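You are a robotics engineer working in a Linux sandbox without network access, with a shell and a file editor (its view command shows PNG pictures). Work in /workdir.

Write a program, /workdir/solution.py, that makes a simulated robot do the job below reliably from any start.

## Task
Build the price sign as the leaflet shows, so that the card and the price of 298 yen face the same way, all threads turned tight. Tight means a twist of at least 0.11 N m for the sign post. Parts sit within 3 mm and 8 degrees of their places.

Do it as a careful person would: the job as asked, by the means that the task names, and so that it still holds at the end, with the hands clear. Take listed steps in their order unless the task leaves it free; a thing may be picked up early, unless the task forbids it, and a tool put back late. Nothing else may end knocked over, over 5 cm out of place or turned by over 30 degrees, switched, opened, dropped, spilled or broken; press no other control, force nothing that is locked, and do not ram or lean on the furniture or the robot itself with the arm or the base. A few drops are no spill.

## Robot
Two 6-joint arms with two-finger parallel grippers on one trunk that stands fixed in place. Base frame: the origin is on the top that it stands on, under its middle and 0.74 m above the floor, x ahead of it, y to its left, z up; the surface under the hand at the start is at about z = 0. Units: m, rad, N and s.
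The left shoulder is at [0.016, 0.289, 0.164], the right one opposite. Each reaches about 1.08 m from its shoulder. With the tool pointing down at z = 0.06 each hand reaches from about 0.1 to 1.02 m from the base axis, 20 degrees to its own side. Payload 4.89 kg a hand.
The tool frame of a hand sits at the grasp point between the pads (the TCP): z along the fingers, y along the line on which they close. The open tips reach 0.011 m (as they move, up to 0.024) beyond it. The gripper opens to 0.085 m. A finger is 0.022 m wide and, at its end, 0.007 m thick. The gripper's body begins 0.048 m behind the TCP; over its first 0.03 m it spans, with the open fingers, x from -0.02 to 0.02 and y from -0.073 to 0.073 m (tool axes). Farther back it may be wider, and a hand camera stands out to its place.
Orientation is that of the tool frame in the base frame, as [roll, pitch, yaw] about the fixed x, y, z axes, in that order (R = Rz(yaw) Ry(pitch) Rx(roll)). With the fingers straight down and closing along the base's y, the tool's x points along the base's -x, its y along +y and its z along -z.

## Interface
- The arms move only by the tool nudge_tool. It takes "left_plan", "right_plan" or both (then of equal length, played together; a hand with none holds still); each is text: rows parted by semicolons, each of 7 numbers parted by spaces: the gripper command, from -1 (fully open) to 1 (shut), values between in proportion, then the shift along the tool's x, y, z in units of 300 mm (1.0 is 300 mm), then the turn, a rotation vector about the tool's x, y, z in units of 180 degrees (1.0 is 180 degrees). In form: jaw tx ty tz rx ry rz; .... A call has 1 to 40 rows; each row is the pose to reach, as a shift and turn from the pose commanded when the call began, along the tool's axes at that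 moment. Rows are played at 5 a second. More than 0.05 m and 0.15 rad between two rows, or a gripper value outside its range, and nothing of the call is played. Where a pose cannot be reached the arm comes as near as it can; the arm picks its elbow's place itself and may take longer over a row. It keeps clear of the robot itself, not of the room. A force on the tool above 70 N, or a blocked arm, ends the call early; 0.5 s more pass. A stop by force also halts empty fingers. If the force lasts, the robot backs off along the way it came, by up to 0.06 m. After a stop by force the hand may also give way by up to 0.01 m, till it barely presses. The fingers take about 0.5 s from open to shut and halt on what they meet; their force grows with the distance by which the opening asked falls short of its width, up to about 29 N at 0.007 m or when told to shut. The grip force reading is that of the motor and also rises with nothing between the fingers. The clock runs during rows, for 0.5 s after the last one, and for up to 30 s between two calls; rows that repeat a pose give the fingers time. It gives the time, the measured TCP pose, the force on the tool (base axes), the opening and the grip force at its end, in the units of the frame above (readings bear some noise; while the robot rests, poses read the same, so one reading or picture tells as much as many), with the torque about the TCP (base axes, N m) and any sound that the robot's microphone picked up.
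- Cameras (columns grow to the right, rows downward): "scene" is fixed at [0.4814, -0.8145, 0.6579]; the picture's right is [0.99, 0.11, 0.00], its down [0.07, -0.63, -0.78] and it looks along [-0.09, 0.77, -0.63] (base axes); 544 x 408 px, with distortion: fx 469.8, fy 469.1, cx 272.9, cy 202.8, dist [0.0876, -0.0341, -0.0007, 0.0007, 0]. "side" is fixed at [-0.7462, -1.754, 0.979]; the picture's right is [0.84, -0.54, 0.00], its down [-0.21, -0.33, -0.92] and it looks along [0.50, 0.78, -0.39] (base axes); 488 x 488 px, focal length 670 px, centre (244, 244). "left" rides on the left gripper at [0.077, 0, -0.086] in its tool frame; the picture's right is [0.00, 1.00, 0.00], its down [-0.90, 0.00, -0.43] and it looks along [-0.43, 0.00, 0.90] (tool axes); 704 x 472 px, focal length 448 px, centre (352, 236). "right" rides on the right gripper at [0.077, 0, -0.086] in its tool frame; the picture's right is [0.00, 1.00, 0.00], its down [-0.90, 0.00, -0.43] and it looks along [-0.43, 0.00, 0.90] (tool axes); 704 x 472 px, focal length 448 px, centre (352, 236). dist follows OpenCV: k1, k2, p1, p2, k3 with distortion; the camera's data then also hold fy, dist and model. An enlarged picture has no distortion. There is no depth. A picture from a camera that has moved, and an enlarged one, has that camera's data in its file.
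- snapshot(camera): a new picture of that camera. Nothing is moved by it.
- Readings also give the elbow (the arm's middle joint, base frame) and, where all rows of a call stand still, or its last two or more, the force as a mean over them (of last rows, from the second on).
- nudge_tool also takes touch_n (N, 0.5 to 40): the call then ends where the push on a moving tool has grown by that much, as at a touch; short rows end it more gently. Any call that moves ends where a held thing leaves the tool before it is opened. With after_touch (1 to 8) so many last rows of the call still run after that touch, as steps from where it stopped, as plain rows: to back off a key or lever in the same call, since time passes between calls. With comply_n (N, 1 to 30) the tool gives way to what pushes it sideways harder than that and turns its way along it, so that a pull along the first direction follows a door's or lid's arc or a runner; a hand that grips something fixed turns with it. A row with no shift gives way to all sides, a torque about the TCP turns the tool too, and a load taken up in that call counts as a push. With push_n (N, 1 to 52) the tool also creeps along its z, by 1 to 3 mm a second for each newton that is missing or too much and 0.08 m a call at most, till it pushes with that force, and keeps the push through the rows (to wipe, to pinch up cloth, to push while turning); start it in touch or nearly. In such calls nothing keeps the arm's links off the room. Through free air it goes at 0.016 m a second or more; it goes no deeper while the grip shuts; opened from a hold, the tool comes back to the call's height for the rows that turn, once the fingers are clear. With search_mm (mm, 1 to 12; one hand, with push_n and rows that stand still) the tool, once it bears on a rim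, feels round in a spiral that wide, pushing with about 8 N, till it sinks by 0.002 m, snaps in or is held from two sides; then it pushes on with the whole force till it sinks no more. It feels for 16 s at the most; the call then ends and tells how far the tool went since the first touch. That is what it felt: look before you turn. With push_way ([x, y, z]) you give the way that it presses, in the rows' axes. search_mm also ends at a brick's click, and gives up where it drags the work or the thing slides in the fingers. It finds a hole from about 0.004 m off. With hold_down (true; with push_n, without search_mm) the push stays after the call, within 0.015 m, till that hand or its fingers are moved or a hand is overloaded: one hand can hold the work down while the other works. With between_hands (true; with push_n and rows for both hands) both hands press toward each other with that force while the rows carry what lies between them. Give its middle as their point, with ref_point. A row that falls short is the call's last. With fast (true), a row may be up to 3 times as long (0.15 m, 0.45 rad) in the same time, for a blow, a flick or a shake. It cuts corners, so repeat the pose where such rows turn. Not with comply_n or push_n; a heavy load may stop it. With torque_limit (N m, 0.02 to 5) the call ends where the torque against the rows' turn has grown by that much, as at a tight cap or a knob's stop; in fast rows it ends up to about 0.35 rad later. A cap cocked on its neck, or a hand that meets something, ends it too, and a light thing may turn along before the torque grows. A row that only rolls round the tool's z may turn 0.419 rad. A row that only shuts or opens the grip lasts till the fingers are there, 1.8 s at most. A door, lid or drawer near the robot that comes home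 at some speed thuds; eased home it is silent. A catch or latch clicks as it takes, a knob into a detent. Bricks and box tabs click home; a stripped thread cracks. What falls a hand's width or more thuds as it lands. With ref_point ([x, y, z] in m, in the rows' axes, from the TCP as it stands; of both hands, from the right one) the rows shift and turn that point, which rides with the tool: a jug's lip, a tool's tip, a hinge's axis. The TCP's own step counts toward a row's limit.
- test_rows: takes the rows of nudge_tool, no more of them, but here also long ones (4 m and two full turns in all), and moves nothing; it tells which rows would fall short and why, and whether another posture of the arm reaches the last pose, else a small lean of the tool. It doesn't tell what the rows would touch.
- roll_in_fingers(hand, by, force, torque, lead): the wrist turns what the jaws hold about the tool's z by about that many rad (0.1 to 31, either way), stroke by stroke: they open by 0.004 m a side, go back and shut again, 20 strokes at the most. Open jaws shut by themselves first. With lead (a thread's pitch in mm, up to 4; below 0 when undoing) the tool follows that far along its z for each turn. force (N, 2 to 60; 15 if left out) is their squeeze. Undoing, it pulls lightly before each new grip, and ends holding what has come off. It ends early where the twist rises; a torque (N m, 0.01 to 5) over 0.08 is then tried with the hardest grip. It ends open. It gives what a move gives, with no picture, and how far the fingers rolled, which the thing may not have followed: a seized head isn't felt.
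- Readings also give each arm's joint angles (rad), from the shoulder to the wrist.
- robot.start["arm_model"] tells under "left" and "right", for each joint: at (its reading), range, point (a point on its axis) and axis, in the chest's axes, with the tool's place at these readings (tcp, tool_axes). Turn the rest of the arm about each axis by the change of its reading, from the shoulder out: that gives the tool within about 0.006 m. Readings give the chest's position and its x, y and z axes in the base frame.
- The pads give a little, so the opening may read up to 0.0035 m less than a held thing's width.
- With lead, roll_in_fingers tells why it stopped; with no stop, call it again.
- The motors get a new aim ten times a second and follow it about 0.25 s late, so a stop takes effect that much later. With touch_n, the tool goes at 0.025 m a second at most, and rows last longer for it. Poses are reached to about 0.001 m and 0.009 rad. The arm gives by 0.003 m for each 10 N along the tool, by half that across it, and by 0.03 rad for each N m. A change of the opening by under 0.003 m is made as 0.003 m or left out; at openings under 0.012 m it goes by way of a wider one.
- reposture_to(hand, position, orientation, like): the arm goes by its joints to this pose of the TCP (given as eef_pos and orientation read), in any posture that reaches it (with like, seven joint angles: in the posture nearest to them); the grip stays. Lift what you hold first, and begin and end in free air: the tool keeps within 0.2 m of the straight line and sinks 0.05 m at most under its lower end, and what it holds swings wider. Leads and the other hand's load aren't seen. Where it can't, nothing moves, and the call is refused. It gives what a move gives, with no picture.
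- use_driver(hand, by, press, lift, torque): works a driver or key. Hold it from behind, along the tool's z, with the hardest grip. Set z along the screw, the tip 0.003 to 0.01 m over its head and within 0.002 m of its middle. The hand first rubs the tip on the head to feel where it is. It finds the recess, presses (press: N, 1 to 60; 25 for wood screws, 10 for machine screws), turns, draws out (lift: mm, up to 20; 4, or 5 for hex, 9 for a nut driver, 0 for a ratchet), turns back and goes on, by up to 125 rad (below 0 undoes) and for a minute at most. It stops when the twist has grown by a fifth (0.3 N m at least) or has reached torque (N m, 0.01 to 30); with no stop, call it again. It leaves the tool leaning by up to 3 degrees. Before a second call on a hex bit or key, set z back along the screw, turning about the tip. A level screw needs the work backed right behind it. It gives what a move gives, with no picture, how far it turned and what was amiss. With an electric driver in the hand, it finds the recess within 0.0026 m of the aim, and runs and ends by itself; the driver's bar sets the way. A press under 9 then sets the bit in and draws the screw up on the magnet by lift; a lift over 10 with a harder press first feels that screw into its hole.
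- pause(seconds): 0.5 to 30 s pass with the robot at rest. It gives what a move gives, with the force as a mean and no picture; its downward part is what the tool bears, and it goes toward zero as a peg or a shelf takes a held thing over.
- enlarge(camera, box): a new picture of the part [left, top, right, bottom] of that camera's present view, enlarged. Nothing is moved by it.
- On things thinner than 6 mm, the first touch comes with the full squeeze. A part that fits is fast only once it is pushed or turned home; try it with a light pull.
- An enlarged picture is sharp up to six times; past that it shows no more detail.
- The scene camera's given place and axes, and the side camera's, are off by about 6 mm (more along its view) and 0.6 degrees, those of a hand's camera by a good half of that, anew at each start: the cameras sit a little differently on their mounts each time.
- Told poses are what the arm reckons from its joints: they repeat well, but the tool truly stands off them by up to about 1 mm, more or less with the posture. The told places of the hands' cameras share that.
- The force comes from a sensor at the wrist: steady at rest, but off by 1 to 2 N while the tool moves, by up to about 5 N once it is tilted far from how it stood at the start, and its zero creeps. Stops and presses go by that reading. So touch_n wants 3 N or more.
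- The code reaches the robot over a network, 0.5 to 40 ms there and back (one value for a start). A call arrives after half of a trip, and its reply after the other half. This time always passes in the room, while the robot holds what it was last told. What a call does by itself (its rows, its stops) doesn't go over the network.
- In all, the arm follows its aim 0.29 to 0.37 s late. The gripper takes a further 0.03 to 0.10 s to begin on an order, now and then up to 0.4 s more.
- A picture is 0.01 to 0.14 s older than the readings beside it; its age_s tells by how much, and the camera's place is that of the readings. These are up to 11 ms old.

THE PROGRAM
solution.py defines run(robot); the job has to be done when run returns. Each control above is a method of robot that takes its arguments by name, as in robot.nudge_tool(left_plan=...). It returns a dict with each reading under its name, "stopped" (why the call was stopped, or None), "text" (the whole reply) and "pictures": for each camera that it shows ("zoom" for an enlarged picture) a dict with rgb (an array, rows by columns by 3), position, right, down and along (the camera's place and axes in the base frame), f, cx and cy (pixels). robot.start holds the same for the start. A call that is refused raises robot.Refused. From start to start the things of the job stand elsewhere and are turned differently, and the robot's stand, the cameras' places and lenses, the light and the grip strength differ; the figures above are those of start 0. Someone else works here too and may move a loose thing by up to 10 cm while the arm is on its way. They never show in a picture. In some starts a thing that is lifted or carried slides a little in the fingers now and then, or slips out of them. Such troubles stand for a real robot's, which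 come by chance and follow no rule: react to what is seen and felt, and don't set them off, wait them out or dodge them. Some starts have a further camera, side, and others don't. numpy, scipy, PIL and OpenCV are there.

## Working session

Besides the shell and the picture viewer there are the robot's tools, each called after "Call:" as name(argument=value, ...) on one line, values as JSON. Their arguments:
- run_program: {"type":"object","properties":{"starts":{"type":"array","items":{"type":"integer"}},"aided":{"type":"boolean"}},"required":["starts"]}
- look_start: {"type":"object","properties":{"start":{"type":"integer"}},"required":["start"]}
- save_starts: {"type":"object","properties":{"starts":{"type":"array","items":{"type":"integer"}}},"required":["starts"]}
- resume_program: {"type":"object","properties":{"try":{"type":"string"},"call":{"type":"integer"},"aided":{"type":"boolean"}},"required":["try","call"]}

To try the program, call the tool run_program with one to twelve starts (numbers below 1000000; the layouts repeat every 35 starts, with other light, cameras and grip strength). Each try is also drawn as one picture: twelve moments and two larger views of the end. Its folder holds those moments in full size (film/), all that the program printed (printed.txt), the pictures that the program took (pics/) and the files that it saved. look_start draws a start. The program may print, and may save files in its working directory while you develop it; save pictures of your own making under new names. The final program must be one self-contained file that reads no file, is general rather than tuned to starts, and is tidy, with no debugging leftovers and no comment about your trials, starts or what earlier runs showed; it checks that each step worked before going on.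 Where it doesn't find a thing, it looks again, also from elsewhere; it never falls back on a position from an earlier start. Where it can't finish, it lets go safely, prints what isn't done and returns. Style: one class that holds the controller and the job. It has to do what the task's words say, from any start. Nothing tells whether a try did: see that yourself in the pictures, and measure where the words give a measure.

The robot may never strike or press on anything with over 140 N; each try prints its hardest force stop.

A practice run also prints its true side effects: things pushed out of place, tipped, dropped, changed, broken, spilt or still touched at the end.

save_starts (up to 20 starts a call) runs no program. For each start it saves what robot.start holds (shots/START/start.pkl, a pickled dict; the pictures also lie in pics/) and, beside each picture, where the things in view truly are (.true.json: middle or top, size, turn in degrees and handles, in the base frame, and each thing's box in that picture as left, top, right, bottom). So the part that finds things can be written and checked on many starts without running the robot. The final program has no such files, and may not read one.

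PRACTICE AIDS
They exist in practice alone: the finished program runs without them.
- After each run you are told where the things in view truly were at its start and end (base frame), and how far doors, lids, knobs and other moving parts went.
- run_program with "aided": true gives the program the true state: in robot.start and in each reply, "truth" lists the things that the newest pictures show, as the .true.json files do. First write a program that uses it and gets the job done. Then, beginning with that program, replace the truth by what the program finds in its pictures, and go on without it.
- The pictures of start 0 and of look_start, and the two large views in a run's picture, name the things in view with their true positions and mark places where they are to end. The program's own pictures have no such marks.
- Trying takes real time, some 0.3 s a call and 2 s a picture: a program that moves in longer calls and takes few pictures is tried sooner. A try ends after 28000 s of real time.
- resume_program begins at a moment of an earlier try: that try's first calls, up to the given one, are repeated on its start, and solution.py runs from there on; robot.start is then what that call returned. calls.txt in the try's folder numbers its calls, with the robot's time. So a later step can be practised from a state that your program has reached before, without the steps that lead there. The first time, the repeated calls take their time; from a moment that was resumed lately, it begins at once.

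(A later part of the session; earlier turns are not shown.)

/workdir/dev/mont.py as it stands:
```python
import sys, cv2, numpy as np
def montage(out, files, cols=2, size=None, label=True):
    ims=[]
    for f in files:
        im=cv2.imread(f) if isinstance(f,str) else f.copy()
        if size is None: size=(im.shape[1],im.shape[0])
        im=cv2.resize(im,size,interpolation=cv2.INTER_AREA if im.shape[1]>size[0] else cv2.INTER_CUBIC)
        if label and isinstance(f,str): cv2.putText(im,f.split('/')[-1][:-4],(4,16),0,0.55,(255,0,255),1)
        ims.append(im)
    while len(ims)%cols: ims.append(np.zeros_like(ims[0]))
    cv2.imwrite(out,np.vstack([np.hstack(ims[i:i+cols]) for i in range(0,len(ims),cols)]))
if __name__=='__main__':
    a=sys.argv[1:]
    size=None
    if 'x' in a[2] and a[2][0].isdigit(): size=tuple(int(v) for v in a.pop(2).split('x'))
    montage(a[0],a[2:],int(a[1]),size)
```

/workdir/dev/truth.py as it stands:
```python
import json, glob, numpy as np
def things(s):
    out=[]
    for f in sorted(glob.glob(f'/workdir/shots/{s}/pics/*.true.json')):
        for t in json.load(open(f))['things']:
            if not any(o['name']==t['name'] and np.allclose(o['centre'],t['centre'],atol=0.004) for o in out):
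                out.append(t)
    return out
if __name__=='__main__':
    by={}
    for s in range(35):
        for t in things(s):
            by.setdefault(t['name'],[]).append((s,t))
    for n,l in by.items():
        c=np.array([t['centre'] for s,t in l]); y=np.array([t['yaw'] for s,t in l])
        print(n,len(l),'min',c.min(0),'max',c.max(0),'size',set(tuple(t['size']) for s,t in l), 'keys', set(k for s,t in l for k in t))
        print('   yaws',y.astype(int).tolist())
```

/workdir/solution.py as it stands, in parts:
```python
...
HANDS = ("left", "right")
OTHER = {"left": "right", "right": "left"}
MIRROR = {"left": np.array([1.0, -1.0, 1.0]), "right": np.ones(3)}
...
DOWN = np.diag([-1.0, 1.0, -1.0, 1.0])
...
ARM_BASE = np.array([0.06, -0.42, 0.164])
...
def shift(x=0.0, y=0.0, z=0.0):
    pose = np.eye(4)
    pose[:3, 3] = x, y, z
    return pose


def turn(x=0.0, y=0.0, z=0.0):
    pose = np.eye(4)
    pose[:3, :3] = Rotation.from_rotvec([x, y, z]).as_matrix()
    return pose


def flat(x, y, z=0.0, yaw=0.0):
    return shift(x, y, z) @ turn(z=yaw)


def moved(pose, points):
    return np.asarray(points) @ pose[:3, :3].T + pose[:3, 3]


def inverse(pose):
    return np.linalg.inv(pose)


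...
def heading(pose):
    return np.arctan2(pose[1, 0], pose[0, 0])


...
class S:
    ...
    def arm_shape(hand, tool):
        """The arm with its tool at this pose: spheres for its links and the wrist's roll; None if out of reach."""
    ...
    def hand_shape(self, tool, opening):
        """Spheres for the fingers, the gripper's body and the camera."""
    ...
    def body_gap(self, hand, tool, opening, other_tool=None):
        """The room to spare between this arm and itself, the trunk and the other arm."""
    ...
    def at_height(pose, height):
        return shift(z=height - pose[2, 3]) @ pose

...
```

View /workdir/dev/m1.png

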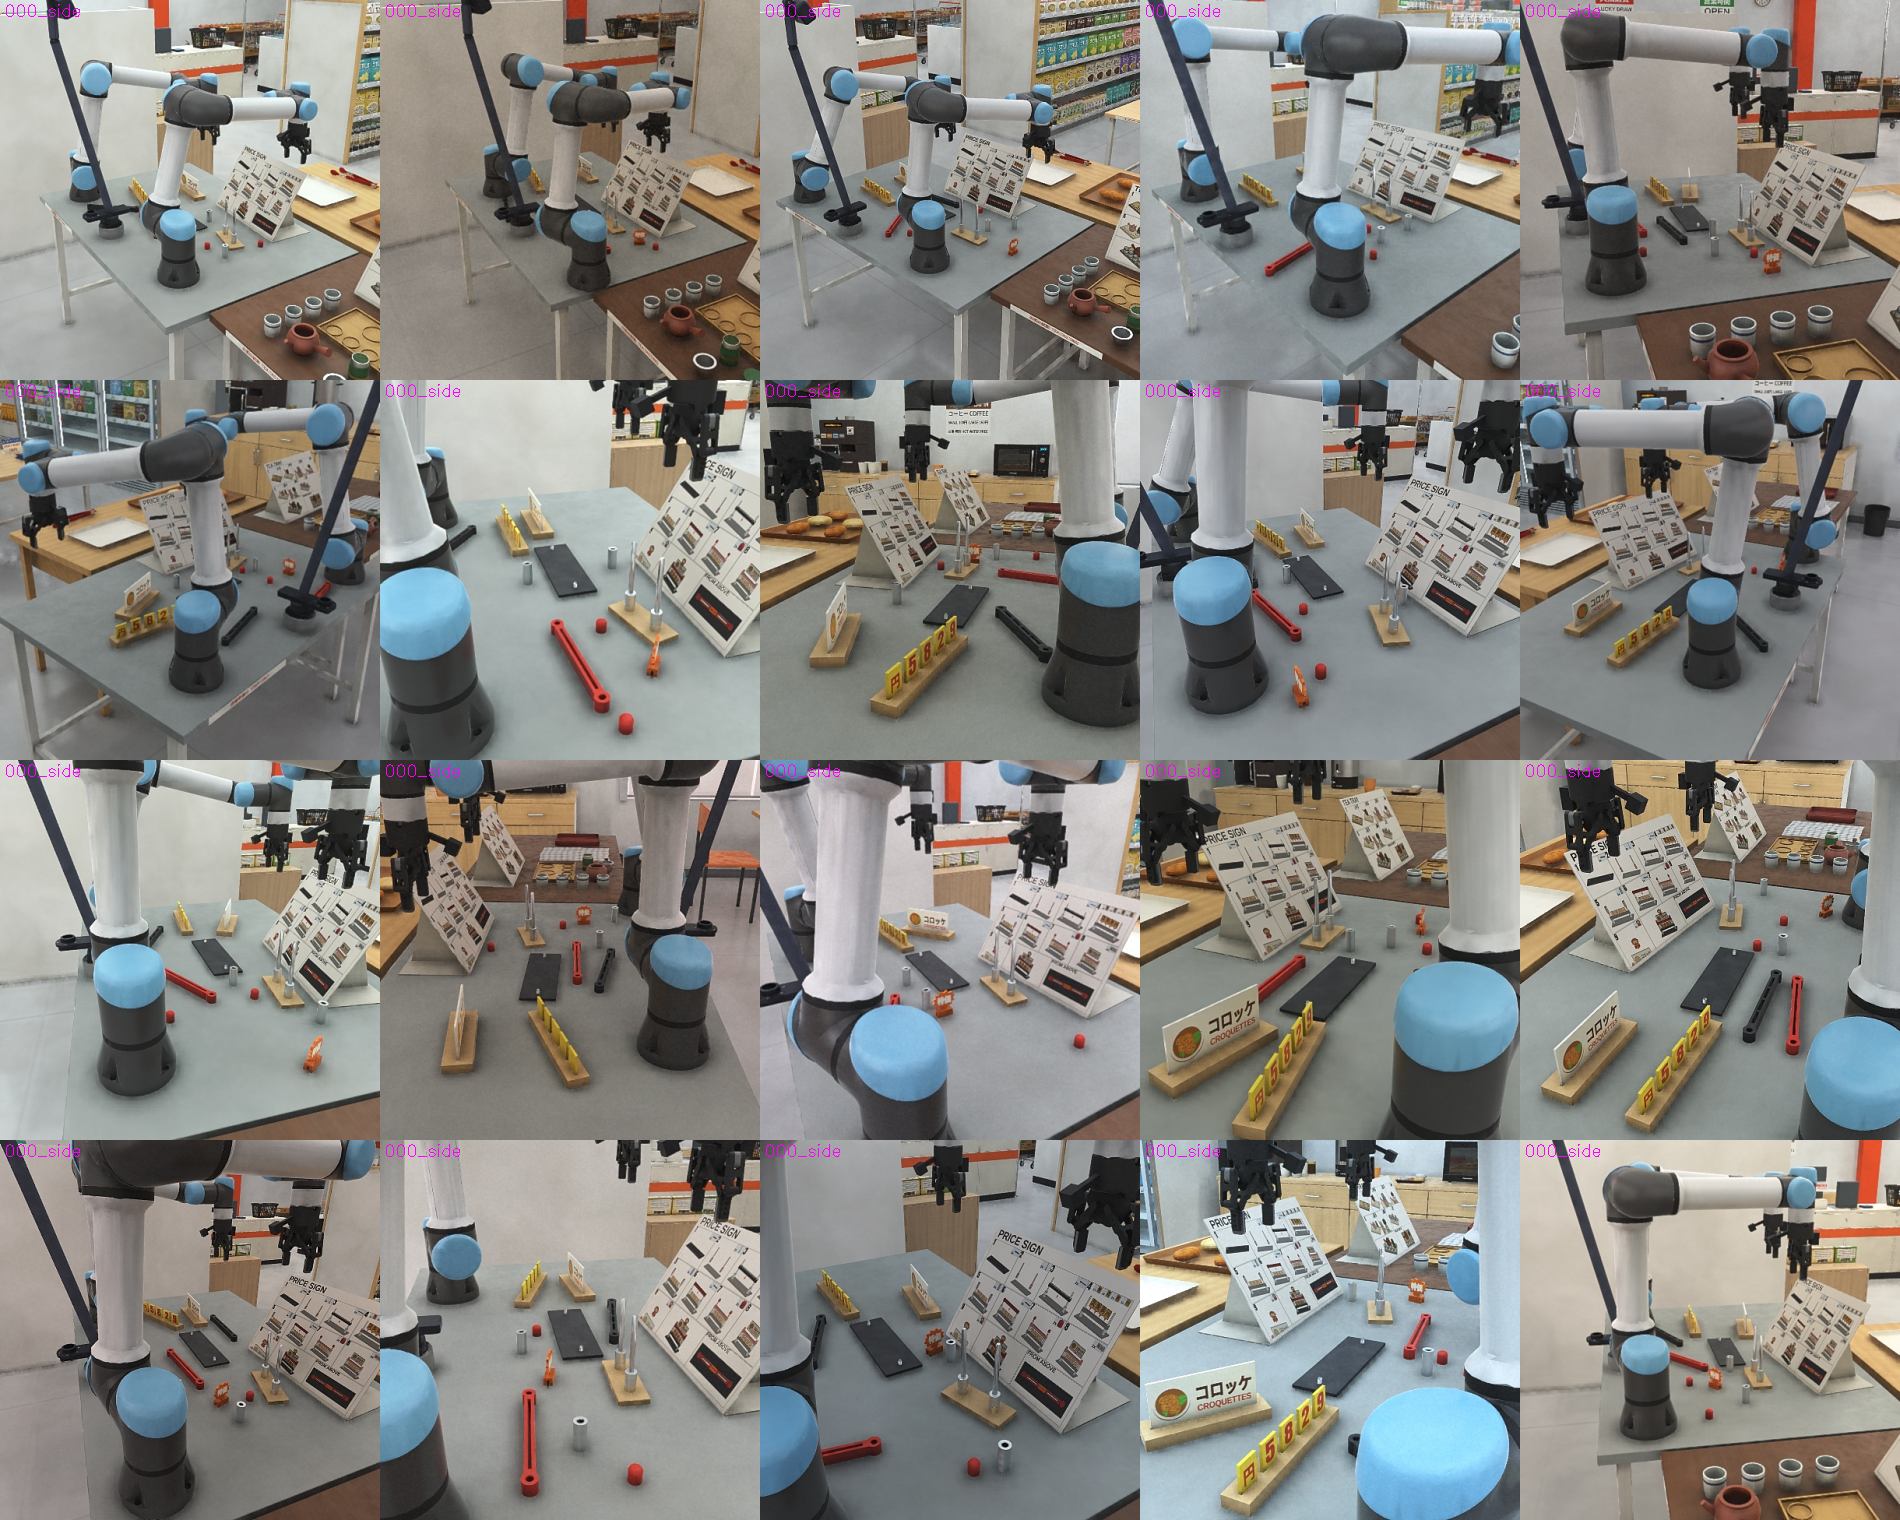

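```bash
cd /workdir && cat > /tmp/dbg.py <<'EOF'
import sys; sys.path.insert(0,'/workdir'); sys.path.insert(0,'/workdir/dev')
from solution import *
from truth import things
s=S.__new__(S)
def park(h,a,r=0.42): return flat(*((ARM_BASE*[1,1,0]+[r*np.cos(a),r*np.sin(a),0.42])*MIRROR[h]),a*MIRROR[h][1])@DOWN
GZ={'spacer tube':(0.052,0.045),'red end cap':(0.028,0.045),'black price rail':(0.028,0.04),'red card rail':(0.028,0.04),'croquette card':(0.09,0.03),'orange offer flag':(0.06,0.03),'sign post':(0.131,0.035)}
for st in range(35):
  for t in things(st):
    n=t['name']
    if n.endswith('tile'): gz,op=0.06,0.025
    elif n in GZ: gz,op=GZ[n]
    else: continue
    P=flat(*t['centre'][:2],t['foot_top_z'][0],np.radians(t['yaw']))
    yaws=np.arange(12)*np.pi/6 if n in('spacer tube','red end cap','sign post') else heading(P)+np.array([0,np.pi])
    res={}
    for h in HANDS:
      for a in (-0.5,-1.0,-1.5):
        res[h[0],a]=max(min(s.body_gap(h,s.at_height(flat(*P[:2,3],0,y)@DOWN,z),op,park(OTHER[h],a)) for z in (P[2,3]+gz,0.15,0.22,0.33)) for y in yaws)
    if max(res['l',-0.5],res['r',-0.5])<0.01: print(st,n,t['centre'][:2],t['yaw'],{k:round(float(v),3) for k,v in res.items()})
EOF
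python3 /tmp/dbg.py
```

```text
0 red end cap [0.259, -0.307] 79.0 {('l', -0.5): -0.069, ('l', -1.0): -0.08, ('l', -1.5): -0.072, ('r', -0.5): -0.018, ('r', -1.0): -0.018, ('r', -1.5): -0.018}
0 spacer tube [0.276, -0.398] -49.0 {('l', -0.5): -1.0, ('l', -1.0): -1.0, ('l', -1.5): -1.0, ('r', -0.5): -0.006, ('r', -1.0): -0.006, ('r', -1.5): -0.006}
0 black price rail [0.102, 0.205] -38.0 {('l', -0.5): -1.0, ('l', -1.0): -1.0, ('l', -1.5): -1.0, ('r', -0.5): -0.094, ('r', -1.0): -0.034, ('r', -1.5): -0.01}
0 orange offer flag [0.199, -0.269] -168.0 {('l', -0.5): -0.095, ('l', -1.0): -0.11, ('l', -1.5): -0.052, ('r', -0.5): -0.038, ('r', -1.0): -0.038, ('r', -1.5): -0.038}
1 spacer tube [0.141, -0.2] -151.0 {('l', -0.5): -0.082, ('l', -1.0): -0.038, ('l', -1.5): 0.0, ('r', -0.5): 0.003, ('r', -1.0): 0.003, ('r', -1.5): 0.003}
1 black price rail [0.015, 0.214] 72.0 {('l', -0.5): -1.0, ('l', -1.0): -1.0, ('l', -1.5): -1.0, ('r', -0.5): -0.051, ('r', -1.0): -0.022, ('r', -1.5): 0.007}
1 red card rail [0.207, -0.197] -89.0 {('l', -0.5): -0.048, ('l', -1.0): -0.04, ('l', -1.5): 0.021, ('r', -0.5): 0.009, ('r', -1.0): 0.009, ('r', -1.5): 0.009}
1 eight tile [0.249, 0.43] -102.0 {('l', -0.5): -0.037, ('l', -1.0): -0.037, ('l', -1.5): -0.037, ('r', -0.5): -1.0, ('r', -1.0): -1.0, ('r', -1.5): -1.0}
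1 two tile [0.238, 0.381] -102.0 {('l', -0.5): -0.025, ('l', -1.0): -0.025, ('l', -1.5): -0.025, ('r', -0.5): -1.0, ('r', -1.0): -1.0, ('r', -1.5): -1.0}
1 nine tile [0.228, 0.332] -102.0 {('l', -0.5): -0.014, ('l', -1.0): -0.014, ('l', -1.5): -0.014, ('r', -0.5): -0.095, ('r', -1.0): -0.115, ('r', -1.5): -0.105}
2 red end cap [0.149, -0.272] 55.0 {('l', -0.5): -0.116, ('l', -1.0): -0.107, ('l', -1.5): -0.066, ('r', -0.5): -1.0, ('r', -1.0): -1.0, ('r', -1.5): -1.0}
2 black price rail [0.157, 0.187] 86.0 {('l', -0.5): -0.002, ('l', -1.0): -0.002, ('l', -1.5): -0.002, ('r', -0.5): -0.063, ('r', -1.0): -0.031, ('r', -1.5): 0.017}
3 spacer tube [0.116, -0.267] -95.0 {('l', -0.5): -0.134, ('l', -1.0): -0.096, ('l', -1.5): -0.071, ('r', -0.5): -1.0, ('r', -1.0): -1.0, ('r', -1.5): -1.0}
3 red end cap [0.295, -0.352] -152.0 {('l', -0.5): -0.029, ('l', -1.0): -0.069, ('l', -1.5): -0.073, ('r', -0.5): -0.008, ('r', -1.0): -0.008, ('r', -1.5): -0.008}
3 yen tile [0.236, 0.382] -95.0 {('l', -0.5): -0.024, ('l', -1.0): -0.024, ('l', -1.5): -0.024, ('r', -0.5): -1.0, ('r', -1.0): -1.0, ('r', -1.5): -1.0}
3 eight tile [0.228, 0.282] -95.0 {('l', -0.5): 0.006, ('l', -1.0): 0.006, ('l', -1.5): 0.006, ('r', -0.5): -0.097, ('r', -1.0): -0.097, ('r', -1.5): -0.055}
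3 orange offer flag [0.201, -0.287] -91.0 {('l', -0.5): -0.106, ('l', -1.0): -0.123, ('l', -1.5): -0.069, ('r', -0.5): -0.014, ('r', -1.0): -0.014, ('r', -1.5): -0.014}
4 black price rail [0.099, 0.203] 32.0 {('l', -0.5): -1.0, ('l', -1.0): -1.0, ('l', -1.5): -1.0, ('r', -0.5): -0.092, ('r', -1.0): -0.031, ('r', -1.5): -0.008}
4 yen tile [0.233, 0.542] -75.0 {('l', -0.5): 0.004, ('l', -1.0): 0.004, ('l', -1.5): 0.004, ('r', -0.5): -1.0, ('r', -1.0): -1.0, ('r', -1.5): -1.0}
4 eight tile [0.259, 0.445] -75.0 {('l', -0.5): -0.02, ('l', -1.0): -0.02, ('l', -1.5): -0.02, ('r', -0.5): -1.0, ('r', -1.0): -1.0, ('r', -1.5): -1.0}
4 two tile [0.273, 0.397] -75.0 {('l', -0.5): 0.005, ('l', -1.0): 0.005, ('l', -1.5): 0.005, ('r', -0.5): -1.0, ('r', -1.0): -1.0, ('r', -1.5): -1.0}
5 black price rail [0.194, 0.495] 108.0 {('l', -0.5): -1.0, ('l', -1.0): -1.0, ('l', -1.5): -1.0, ('r', -0.5): -1.0, ('r', -1.0): -1.0, ('r', -1.5): -1.0}
6 black price rail [0.241, 0.335] -87.0 {('l', -0.5): -1.0, ('l', -1.0): -1.0, ('l', -1.5): -1.0, ('r', -0.5): -0.085, ('r', -1.0): -0.104, ('r', -1.5): -0.104}
7 spacer tube [0.129, -0.288] -130.0 {('l', -0.5): -0.14, ('l', -1.0): -0.12, ('l', -1.5): -0.086, ('r', -0.5): -1.0, ('r', -1.0): -1.0, ('r', -1.5): -1.0}
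8 red end cap [0.313, -0.376] 92.0 {('l', -0.5): -1.0, ('l', -1.0): -1.0, ('l', -1.5): -1.0, ('r', -0.5): 0.001, ('r', -1.0): 0.001, ('r', -1.5): 0.001}
8 black price rail [0.16, 0.229] -125.0 {('l', -0.5): -1.0, ('l', -1.0): -1.0, ('l', -1.5): -1.0, ('r', -0.5): -0.09, ('r', -1.0): -0.072, ('r', -1.5): -0.022}
8 red card rail [0.117, -0.236] 110.0 {('l', -0.5): -0.124, ('l', -1.0): -0.068, ('l', -1.5): -0.04, ('r', -0.5): -1.0, ('r', -1.0): -1.0, ('r', -1.5): -1.0}
8 orange offer flag [0.239, -0.293] -149.0 {('l', -0.5): -0.108, ('l', -1.0): -0.097, ('l', -1.5): -0.065, ('r', -0.5): 0.002, ('r', -1.0): 0.002, ('r', -1.5): 0.002}
9 red end cap [0.315, -0.358] 141.0 {('l', -0.5): -1.0, ('l', -1.0): -1.0, ('l', -1.5): -1.0, ('r', -0.5): 0.006, ('r', -1.0): 0.006, ('r', -1.5): 0.006}
9 red end cap [0.252, -0.319] 135.0 {('l', -0.5): -0.076, ('l', -1.0): -0.091, ('l', -1.5): -0.085, ('r', -0.5): -1.0, ('r', -1.0): -1.0, ('r', -1.5): -1.0}
9 black price rail [0.163, 0.254] 74.0 {('l', -0.5): -1.0, ('l', -1.0): -1.0, ('l', -1.5): -1.0, ('r', -0.5): -0.097, ('r', -1.0): -0.096, ('r', -1.5): -0.046}
10 red end cap [0.147, -0.206] -91.0 {('l', -0.5): -0.084, ('l', -1.0): -0.046, ('l', -1.5): -0.004, ('r', -0.5): -0.017, ('r', -1.0): -0.017, ('r', -1.5): -0.017}
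11 red end cap [0.253, -0.346] 51.0 {('l', -0.5): -0.068, ('l', -1.0): -0.099, ('l', -1.5): -0.106, ('r', -0.5): -1.0, ('r', -1.0): -1.0, ('r', -1.5): -1.0}
11 red card rail [0.084, -0.2] 12.0 {('l', -0.5): -0.084, ('l', -1.0): -0.025, ('l', -1.5): -0.004, ('r', -0.5): -1.0, ('r', -1.0): -1.0, ('r', -1.5): -1.0}
11 yen tile [0.235, 0.368] -93.0 {('l', -0.5): -0.023, ('l', -1.0): -0.023, ('l', -1.5): -0.023, ('r', -0.5): -0.08, ('r', -1.0): -0.122, ('r', -1.5): -0.133}
11 orange offer flag [0.134, -0.304] 51.0 {('l', -0.5): -0.135, ('l', -1.0): -0.135, ('l', -1.5): -0.098, ('r', -0.5): -1.0, ('r', -1.0): -1.0, ('r', -1.5): -1.0}
12 red end cap [0.152, -0.267] -3.0 {('l', -0.5): -0.11, ('l', -1.0): -0.102, ('l', -1.5): -0.061, ('r', -0.5): -1.0, ('r', -1.0): -1.0, ('r', -1.5): -1.0}
13 red card rail [0.046, -0.188] 98.0 {('l', -0.5): -0.053, ('l', -1.0): -0.003, ('l', -1.5): 0.012, ('r', -0.5): -0.016, ('r', -1.0): -0.016, ('r', -1.5): -0.016}
13 orange offer flag [0.229, -0.3] -178.0 {('l', -0.5): -0.113, ('l', -1.0): -0.1, ('l', -1.5): -0.073, ('r', -0.5): -0.035, ('r', -1.0): -0.035, ('r', -1.5): -0.035}
14 red end cap [0.315, -0.497] -90.0 {('l', -0.5): -1.0, ('l', -1.0): -1.0, ('l', -1.5): -1.0, ('r', -0.5): 0.009, ('r', -1.0): 0.009, ('r', -1.5): 0.009}
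14 black price rail [0.11, 0.218] -124.0 {('l', -0.5): -1.0, ('l', -1.0): -1.0, ('l', -1.5): -1.0, ('r', -0.5): -0.108, ('r', -1.0): -0.049, ('r', -1.5): -0.023}
14 red card rail [0.288, -0.343] -86.0 {('l', -0.5): -0.043, ('l', -1.0): -0.071, ('l', -1.5): -0.076, ('r', -0.5): -0.01, ('r', -1.0): -0.01, ('r', -1.5): -0.01}
14 yen tile [0.268, 0.344] -88.0 {('l', -0.5): 0.008, ('l', -1.0): 0.008, ('l', -1.5): 0.008, ('r', -0.5): -0.071, ('r', -1.0): -0.087, ('r', -1.5): -0.094}
15 red end cap [0.233, -0.382] -90.0 {('l', -0.5): -1.0, ('l', -1.0): -1.0, ('l', -1.5): -1.0, ('r', -0.5): -1.0, ('r', -1.0): -1.0, ('r', -1.5): -1.0}
15 black price rail [0.196, 0.231] -57.0 {('l', -0.5): -0.016, ('l', -1.0): -0.016, ('l', -1.5): -0.016, ('r', -0.5): -0.078, ('r', -1.0): -0.076, ('r', -1.5): -0.014}
16 red end cap [0.224, -0.478] -58.0 {('l', -0.5): -1.0, ('l', -1.0): -1.0, ('l', -1.5): -1.0, ('r', -0.5): -1.0, ('r', -1.0): -1.0, ('r', -1.5): -1.0}
16 red end cap [0.271, -0.261] 117.0 {('l', -0.5): -0.046, ('l', -1.0): -0.05, ('l', -1.5): -0.025, ('r', -0.5): 0.007, ('r', -1.0): 0.007, ('r', -1.5): 0.007}
16 red card rail [0.198, -0.247] 102.0 {('l', -0.5): -0.082, ('l', -1.0): -0.091, ('l', -1.5): -0.03, ('r', -0.5): -1.0, ('r', -1.0): -1.0, ('r', -1.5): -1.0}
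16 orange offer flag [0.168, -0.515] -92.0 {('l', -0.5): -1.0, ('l', -1.0): -1.0, ('l', -1.5): -1.0, ('r', -0.5): -1.0, ('r', -1.0): -1.0, ('r', -1.5): -1.0}
17 spacer tube [0.046, -0.086] 167.0 {('l', -0.5): -0.014, ('l', -1.0): -0.014, ('l', -1.5): -0.014, ('r', -0.5): 0.004, ('r', -1.0): 0.004, ('r', -1.5): 0.004}
17 red end cap [0.177, -0.182] 68.0 {('l', -0.5): -0.047, ('l', -1.0): -0.028, ('l', -1.5): 0.027, ('r', -0.5): 0.008, ('r', -1.0): 0.008, ('r', -1.5): 0.008}
17 black price rail [0.054, 0.213] -39.0 {('l', -0.5): -1.0, ('l', -1.0): -1.0, ('l', -1.5): -1.0, ('r', -0.5): -0.076, ('r', -1.0): -0.029, ('r', -1.5): -0.01}
17 eight tile [0.281, 0.391] -96.0 {('l', -0.5): 0.009, ('l', -1.0): 0.009, ('l', -1.5): 0.009, ('r', -0.5): -1.0, ('r', -1.0): -1.0, ('r', -1.5): -1.0}
17 orange offer flag [0.095, -0.276] -87.0 {('l', -0.5): -0.127, ('l', -1.0): -0.101, ('l', -1.5): -0.081, ('r', -0.5): -1.0, ('r', -1.0): -1.0, ('r', -1.5): -1.0}
18 red end cap [0.15, -0.294] -5.0 {('l', -0.5): -0.126, ('l', -1.0): -0.126, ('l', -1.5): -0.088, ('r', -0.5): -1.0, ('r', -1.0): -1.0, ('r', -1.5): -1.0}
19 spacer tube [0.149, -0.302] -34.0 {('l', -0.5): -0.135, ('l', -1.0): -0.133, ('l', -1.5): -0.096, ('r', -0.5): -1.0, ('r', -1.0): -1.0, ('r', -1.5): -1.0}
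20 red end cap [0.306, -0.375] 11.0 {('l', -0.5): -1.0, ('l', -1.0): -1.0, ('l', -1.5): -1.0, ('r', -0.5): -0.004, ('r', -1.0): -0.004, ('r', -1.5): -0.004}
21 red end cap [0.283, -0.314] -80.0 {('l', -0.5): -0.047, ('l', -1.0): -0.061, ('l', -1.5): -0.063, ('r', -0.5): -0.006, ('r', -1.0): -0.006, ('r', -1.5): -0.006}
21 orange offer flag [0.179, -0.411] -119.0 {('l', -0.5): -1.0, ('l', -1.0): -1.0, ('l', -1.5): -1.0, ('r', -0.5): -1.0, ('r', -1.0): -1.0, ('r', -1.5): -1.0}
22 yen tile [0.245, 0.449] -66.0 {('l', -0.5): -0.032, ('l', -1.0): -0.032, ('l', -1.5): -0.032, ('r', -0.5): -1.0, ('r', -1.0): -1.0, ('r', -1.5): -1.0}
23 red card rail [0.223, -0.263] -95.0 {('l', -0.5): -0.083, ('l', -1.0): -0.091, ('l', -1.5): -0.039, ('r', -0.5): -0.02, ('r', -1.0): -0.02, ('r', -1.5): -0.02}
23 two tile [0.276, 0.364] -108.0 {('l', -0.5): 0.009, ('l', -1.0): 0.009, ('l', -1.5): 0.009, ('r', -0.5): -1.0, ('r', -1.0): -1.0, ('r', -1.5): -1.0}
23 nine tile [0.261, 0.317] -108.0 {('l', -0.5): 0.01, ('l', -1.0): 0.01, ('l', -1.5): 0.01, ('r', -0.5): -0.08, ('r', -1.0): -0.082, ('r', -1.5): -0.079}
24 red card rail [0.116, -0.288] -11.0 {('l', -0.5): -0.135, ('l', -1.0): -0.113, ('l', -1.5): -0.091, ('r', -0.5): -1.0, ('r', -1.0): -1.0, ('r', -1.5): -1.0}
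25 red end cap [0.184, -0.19] -116.0 {('l', -0.5): -0.047, ('l', -1.0): -0.036, ('l', -1.5): 0.021, ('r', -0.5): 0.005, ('r', -1.0): 0.005, ('r', -1.5): 0.005}
25 black price rail [0.148, 0.244] 136.0 {('l', -0.5): -1.0, ('l', -1.0): -1.0, ('l', -1.5): -1.0, ('r', -0.5): -0.107, ('r', -1.0): -0.081, ('r', -1.5): -0.039}
25 red card rail [0.263, -0.291] 96.0 {('l', -0.5): -0.069, ('l', -1.0): -0.069, ('l', -1.5): -0.056, ('r', -0.5): -0.01, ('r', -1.0): -0.01, ('r', -1.5): -0.01}
26 red end cap [0.223, -0.404] -107.0 {('l', -0.5): -1.0, ('l', -1.0): -1.0, ('l', -1.5): -1.0, ('r', -0.5): -1.0, ('r', -1.0): -1.0, ('r', -1.5): -1.0}
26 black price rail [0.163, 0.251] 115.0 {('l', -0.5): -1.0, ('l', -1.0): -1.0, ('l', -1.5): -1.0, ('r', -0.5): -0.098, ('r', -1.0): -0.094, ('r', -1.5): -0.043}
27 red end cap [0.185, -0.322] 103.0 {('l', -0.5): -0.138, ('l', -1.0): -0.135, ('l', -1.5): -0.105, ('r', -0.5): -1.0, ('r', -1.0): -1.0, ('r', -1.5): -1.0}
27 orange offer flag [0.236, -0.475] -116.0 {('l', -0.5): -1.0, ('l', -1.0): -1.0, ('l', -1.5): -1.0, ('r', -0.5): -0.022, ('r', -1.0): -0.022, ('r', -1.5): -0.022}
28 red end cap [0.131, -0.278] 35.0 {('l', -0.5): -0.131, ('l', -1.0): -0.112, ('l', -1.5): -0.076, ('r', -0.5): -1.0, ('r', -1.0): -1.0, ('r', -1.5): -1.0}
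29 red end cap [0.198, -0.311] -62.0 {('l', -0.5): -0.129, ('l', -1.0): -0.127, ('l', -1.5): -0.093, ('r', -0.5): -1.0, ('r', -1.0): -1.0, ('r', -1.5): -1.0}
29 red end cap [0.234, -0.378] -24.0 {('l', -0.5): -1.0, ('l', -1.0): -1.0, ('l', -1.5): -1.0, ('r', -0.5): -1.0, ('r', -1.0): -1.0, ('r', -1.5): -1.0}
30 red end cap [0.238, -0.238] 175.0 {('l', -0.5): -0.055, ('l', -1.0): -0.063, ('l', -1.5): -0.011, ('r', -0.5): -0.0, ('r', -1.0): -0.0, ('r', -1.5): -0.0}
30 black price rail [0.204, 0.306] 110.0 {('l', -0.5): -1.0, ('l', -1.0): -1.0, ('l', -1.5): -1.0, ('r', -0.5): -0.123, ('r', -1.0): -0.124, ('r', -1.5): -0.086}
30 orange offer flag [0.196, -0.371] -90.0 {('l', -0.5): -0.111, ('l', -1.0): -0.138, ('l', -1.5): -0.131, ('r', -0.5): -1.0, ('r', -1.0): -1.0, ('r', -1.5): -1.0}
31 red end cap [0.155, -0.214] -93.0 {('l', -0.5): -0.085, ('l', -1.0): -0.056, ('l', -1.5): -0.008, ('r', -0.5): -0.02, ('r', -1.0): -0.02, ('r', -1.5): -0.02}
31 red end cap [0.164, -0.283] 48.0 {('l', -0.5): -0.119, ('l', -1.0): -0.121, ('l', -1.5): -0.074, ('r', -0.5): -1.0, ('r', -1.0): -1.0, ('r', -1.5): -1.0}
32 black price rail [0.078, 0.155] 38.0 {('l', -0.5): 0.008, ('l', -1.0): 0.008, ('l', -1.5): 0.008, ('r', -0.5): -0.04, ('r', -1.0): 0.01, ('r', -1.5): 0.01}
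32 red card rail [0.153, -0.181] 83.0 {('l', -0.5): -0.06, ('l', -1.0): -0.024, ('l', -1.5): 0.022, ('r', -0.5): 0.001, ('r', -1.0): 0.001, ('r', -1.5): 0.001}
33 red end cap [0.193, -0.378] -149.0 {('l', -0.5): -0.12, ('l', -1.0): -0.141, ('l', -1.5): -0.129, ('r', -0.5): -1.0, ('r', -1.0): -1.0, ('r', -1.5): -1.0}
33 black price rail [0.136, 0.037] 73.0 {('l', -0.5): 0.01, ('l', -1.0): 0.01, ('l', -1.5): 0.01, ('r', -0.5): 0.01, ('r', -1.0): 0.01, ('r', -1.5): 0.01}
33 yen tile [0.246, 0.422] -97.0 {('l', -0.5): -0.037, ('l', -1.0): -0.037, ('l', -1.5): -0.037, ('r', -0.5): -1.0, ('r', -1.0): -1.0, ('r', -1.5): -1.0}
33 eight tile [0.234, 0.323] -97.0 {('l', -0.5): -0.005, ('l', -1.0): -0.005, ('l', -1.5): -0.005, ('r', -0.5): -0.102, ('r', -1.0): -0.108, ('r', -1.5): -0.095}
33 two tile [0.228, 0.273] -97.0 {('l', -0.5): 0.009, ('l', -1.0): 0.009, ('l', -1.5): 0.009, ('r', -0.5): -0.09, ('r', -1.0): -0.093, ('r', -1.5): -0.046}
33 orange offer flag [0.226, -0.317] -113.0 {('l', -0.5): -0.101, ('l', -1.0): -0.111, ('l', -1.5): -0.09, ('r', -0.5): -0.011, ('r', -1.0): -0.011, ('r', -1.5): -0.011}
34 spacer tube [0.114, -0.01] -172.0 {('l', -0.5): 0.007, ('l', -1.0): 0.007, ('l', -1.5): 0.007, ('r', -0.5): 0.007, ('r', -1.0): 0.007, ('r', -1.5): 0.007}
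34 red end cap [0.23, -0.235] -45.0 {('l', -0.5): -0.057, ('l', -1.0): -0.066, ('l', -1.5): -0.011, ('r', -0.5): -0.003, ('r', -1.0): -0.003, ('r', -1.5): -0.003}
34 black price rail [0.053, 0.191] 9.0 {('l', -0.5): -0.018, ('l', -1.0): -0.018, ('l', -1.5): -0.018, ('r', -0.5): -0.06, ('r', -1.0): -0.009, ('r', -1.5): 0.011}
34 yen tile [0.265, 0.497] -85.0 {('l', -0.5): 0.007, ('l', -1.0): 0.007, ('l', -1.5): 0.007, ('r', -0.5): -1.0, ('r', -1.0): -1.0, ('r', -1.5): -1.0}
34 eight tile [0.273, 0.398] -85.0 {('l', -0.5): 0.005, ('l', -1.0): 0.005, ('l', -1.5): 0.005, ('r', -0.5): -1.0, ('r', -1.0): -1.0, ('r', -1.5): -1.0}
```

```bash
cd /workdir && cat > /tmp/dbg.py <<'EOF'
import sys,time; sys.path.insert(0,'/workdir'); sys.path.insert(0,'/workdir/dev')
from solution import *
from truth import things
s=S.__new__(S)
def park(h,a,r=0.42): return flat(*((ARM_BASE*[1,1,0]+[r*np.cos(a),r*np.sin(a),0.42])*MIRROR[h]),a*MIRROR[h][1])@DOWN
GZ={'spacer tube':(0.040,0.04),'red end cap':(0.016,0.04),'black price rail':(0.016,0.036),'red card rail':(0.016,0.036),'croquette card':(0.078,0.025),'orange offer flag':(0.048,0.025),'sign post':(0.119,0.03)}
def boxgap(sp,boxes):
    g=1
    for P,half in boxes:
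        q=np.abs(moved(inverse(P),sp[:,:3]))-half
        g=min(g,(np.linalg.norm(np.maximum(q,0),axis=1)+np.minimum(q.max(1),0)-sp[:,3]).min())
    return g
for st in range(35):
  TH=things(st)
  for t in TH:
    n=t['name']
    if n.endswith('tile'): gz,op=0.042,0.022
    elif n in GZ: gz,op=GZ[n]
    else: continue
    boxes=[(flat(*o['centre'],np.radians(o['yaw'])),np.array(o['size'])/2) for o in TH if o is not t and 'leaflet' not in o['name'] and np.linalg.norm(np.array(o['centre'])-t['centre'])<0.35]
    P=flat(*t['centre'][:2],t['foot_top_z'][0],np.radians(t['yaw']))
    yaws=np.arange(12)*np.pi/6 if n in('spacer tube','red end cap','sign post') else np.array([0,np.pi])
    out=None; best=(-9,)
    for tl in (0,15,30,45,60,75):
      for h,y,sg in product(HANDS,yaws,(1,-1) if tl else (1,)):
        G=P@shift(z=gz)@turn(z=y)@turn(y=np.radians(tl*sg))@DOWN@shift(z=-0.012)
        pre=shift(z=0.03)@G@shift(z=-0.09)
        for a in (-0.9,-1.5):
          g=9
          for q in (G,shift(z=0.03)@G,pre):
            g=min(g,s.body_gap(h,q,op,park(OTHER[h],a)))
            if g<best[0]: break
          if g<best[0]: continue
          arm=s.arm_shape(h,G)
          if arm is None: continue
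          sp=np.vstack([s.hand_shape(G,op),arm.far]); o=min(boxgap(sp,boxes)-0.002,(sp[:,2]-sp[:,3]).min()+0.004)
          if min(g,o)>best[0]: best=(round(min(g,o),3),round(g,3),round(o,3),h,round(np.degrees(y)),tl*sg,a)
      if best[0]>=0.003: break
    if best[0]<0.003 or tl>30: print(st,n,t['centre'][:2],t['yaw'],[float(b) if not isinstance(b,str) else b for b in best],'FAIL' if best[0]<0 else '')
EOF
time python3 /tmp/dbg.py
```

```text
1 eight tile [0.249, 0.43] -102.0 [0.011, 0.011, 0.019, 'left', 180.0, 60.0, -0.9] 
1 two tile [0.238, 0.381] -102.0 [0.003, 0.018, 0.003, 'left', 180.0, -60.0, -1.5] 
3 yen tile [0.236, 0.382] -95.0 [0.01, 0.01, 0.011, 'left', 0.0, 45.0, -1.5] 
4 eight tile [0.259, 0.445] -75.0 [0.006, 0.019, 0.006, 'left', 0.0, 45.0, -1.5] 
5 black price rail [0.194, 0.495] 108.0 [-0.015, -0.015, 0.007, 'left', 0.0, 60.0, -0.9] FAIL
11 yen tile [0.235, 0.368] -93.0 [0.011, 0.018, 0.011, 'left', 0.0, 45.0, -0.9] 
16 orange offer flag [0.168, -0.515] -92.0 [0.012, 0.012, 0.036, 'right', 0.0, 60.0, -1.5] 
21 orange offer flag [0.179, -0.411] -119.0 [-0.011, -0.011, 0.008, 'right', 0.0, -60.0, -0.9] FAIL
24 red card rail [0.116, -0.288] -11.0 [-0.016, -0.0, -0.016, 'right', 0.0, 75.0, -1.5] FAIL
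27 orange offer flag [0.236, -0.475] -116.0 [0.017, 0.017, 0.038, 'right', 0.0, -45.0, -0.9] 
30 orange offer flag [0.196, -0.371] -90.0 [0.012, 0.012, 0.038, 'right', 180.0, 45.0, -1.5] 
33 red end cap [0.193, -0.378] -149.0 [-0.0, -0.0, 0.003, 'right', 120.0, 60.0, -0.9] 
33 yen tile [0.246, 0.422] -97.0 [-0.001, -0.001, 0.038, 'left', 180.0, 60.0, -1.5] FAIL
real	0m30.941s
user	0m30.722s
sys	0m0.082s
```

```bash
cd /workdir && python3 - <<'EOF'
import sys; sys.path.insert(0,'dev')
from truth import things
import json
for n in ('sign foot','tile rack','peg block','card rack','five tile'):
    L=[(s,t['centre'][:2],t['yaw']) for s in range(35) for t in things(s) if t['name']==n]
    print(n,len(L),L[:12])
print(set(t['name'] for s in range(35) for t in things(s)))
print([len(things(s)) for s in range(35)])
EOF
```

```text
sign foot 1 [(4, [0.36, 0.11], -90.0)]
tile rack 0 []
peg block 12 [(1, [0.335, -0.127], -97.0), (3, [0.383, -0.248], -90.0), (6, [0.43, -0.171], -66.0), (7, [0.437, -0.164], -85.0), (9, [0.381, -0.213], -109.0), (12, [0.472, -0.229], -88.0), (13, [0.441, -0.221], -79.0), (14, [0.448, -0.257], -76.0), (21, [0.432, -0.305], -76.0), (25, [0.401, -0.414], -68.0), (31, [0.443, -0.263], -89.0), (32, [0.431, -0.176], -99.0)]
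card rack 23 [(0, [0.495, 0.186], -94.0), (1, [0.503, 0.392], -92.0), (2, [0.469, 0.394], -53.0), (5, [0.542, 0.298], -83.0), (8, [0.492, 0.17], -70.0), (10, [0.489, 0.192], -100.0), (11, [0.517, 0.294], -102.0), (15, [0.53, 0.37], -70.0), (16, [0.469, 0.201], -95.0), (17, [0.493, 0.357], -89.0), (18, [0.497, 0.259], -117.0), (19, [0.504, 0.42], -81.0)]
five tile 0 []
{'peg block', 'nine tile', 'sign foot', 'yen tile', 'red end cap', 'red card rail', 'spacer tube', 'orange offer flag', 'eight tile', 'two tile', 'sign post', 'croquette card', 'price sign leaflet', 'black price rail', 'card rack'}
[16, 16, 16, 16, 16, 16, 16, 16, 16, 16, 16, 16, 16, 16, 16, 16, 16, 16, 16, 16, 16, 16, 16, 16, 16, 16, 16, 16, 16, 16, 16, 16, 16, 16, 16]
```

```bash
cd /workdir && ls runs/008_start0/*.png | head -40 | xargs -n1 basename | tr '\n' ' '; python3 dev/mont.py dev/m1.png 3 640x429 runs/008_start0/v00[03456]_survey.png runs/008_start0/v009_survey.png runs/008_start0/v01[01]_survey.png
```

```text
film.png v000_survey.png v001_fingA.png v002_fingB.png v003_survey.png v004_survey.png v005_survey.png v006_survey.png v007_fingA.png v008_fingB.png v009_survey.png v010_survey.png v011_survey.png v012_post0_look.png v013_post0_lookz.png v014_post0_held.png v015_post0_heldz.png v016_post0_target.png v017_post0_rolled.png v018_post0_rolled.png v019_post0_after.png v020_post0_scene.png v021_post1_look.png v022_post1_lookz.png v023_post1_held.png v024_post1_heldz.png v025_post1_target.png v026_post1_rolled.png v027_post1_rolled.png v028_post1_after.png v029_post1_scene.png 
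```

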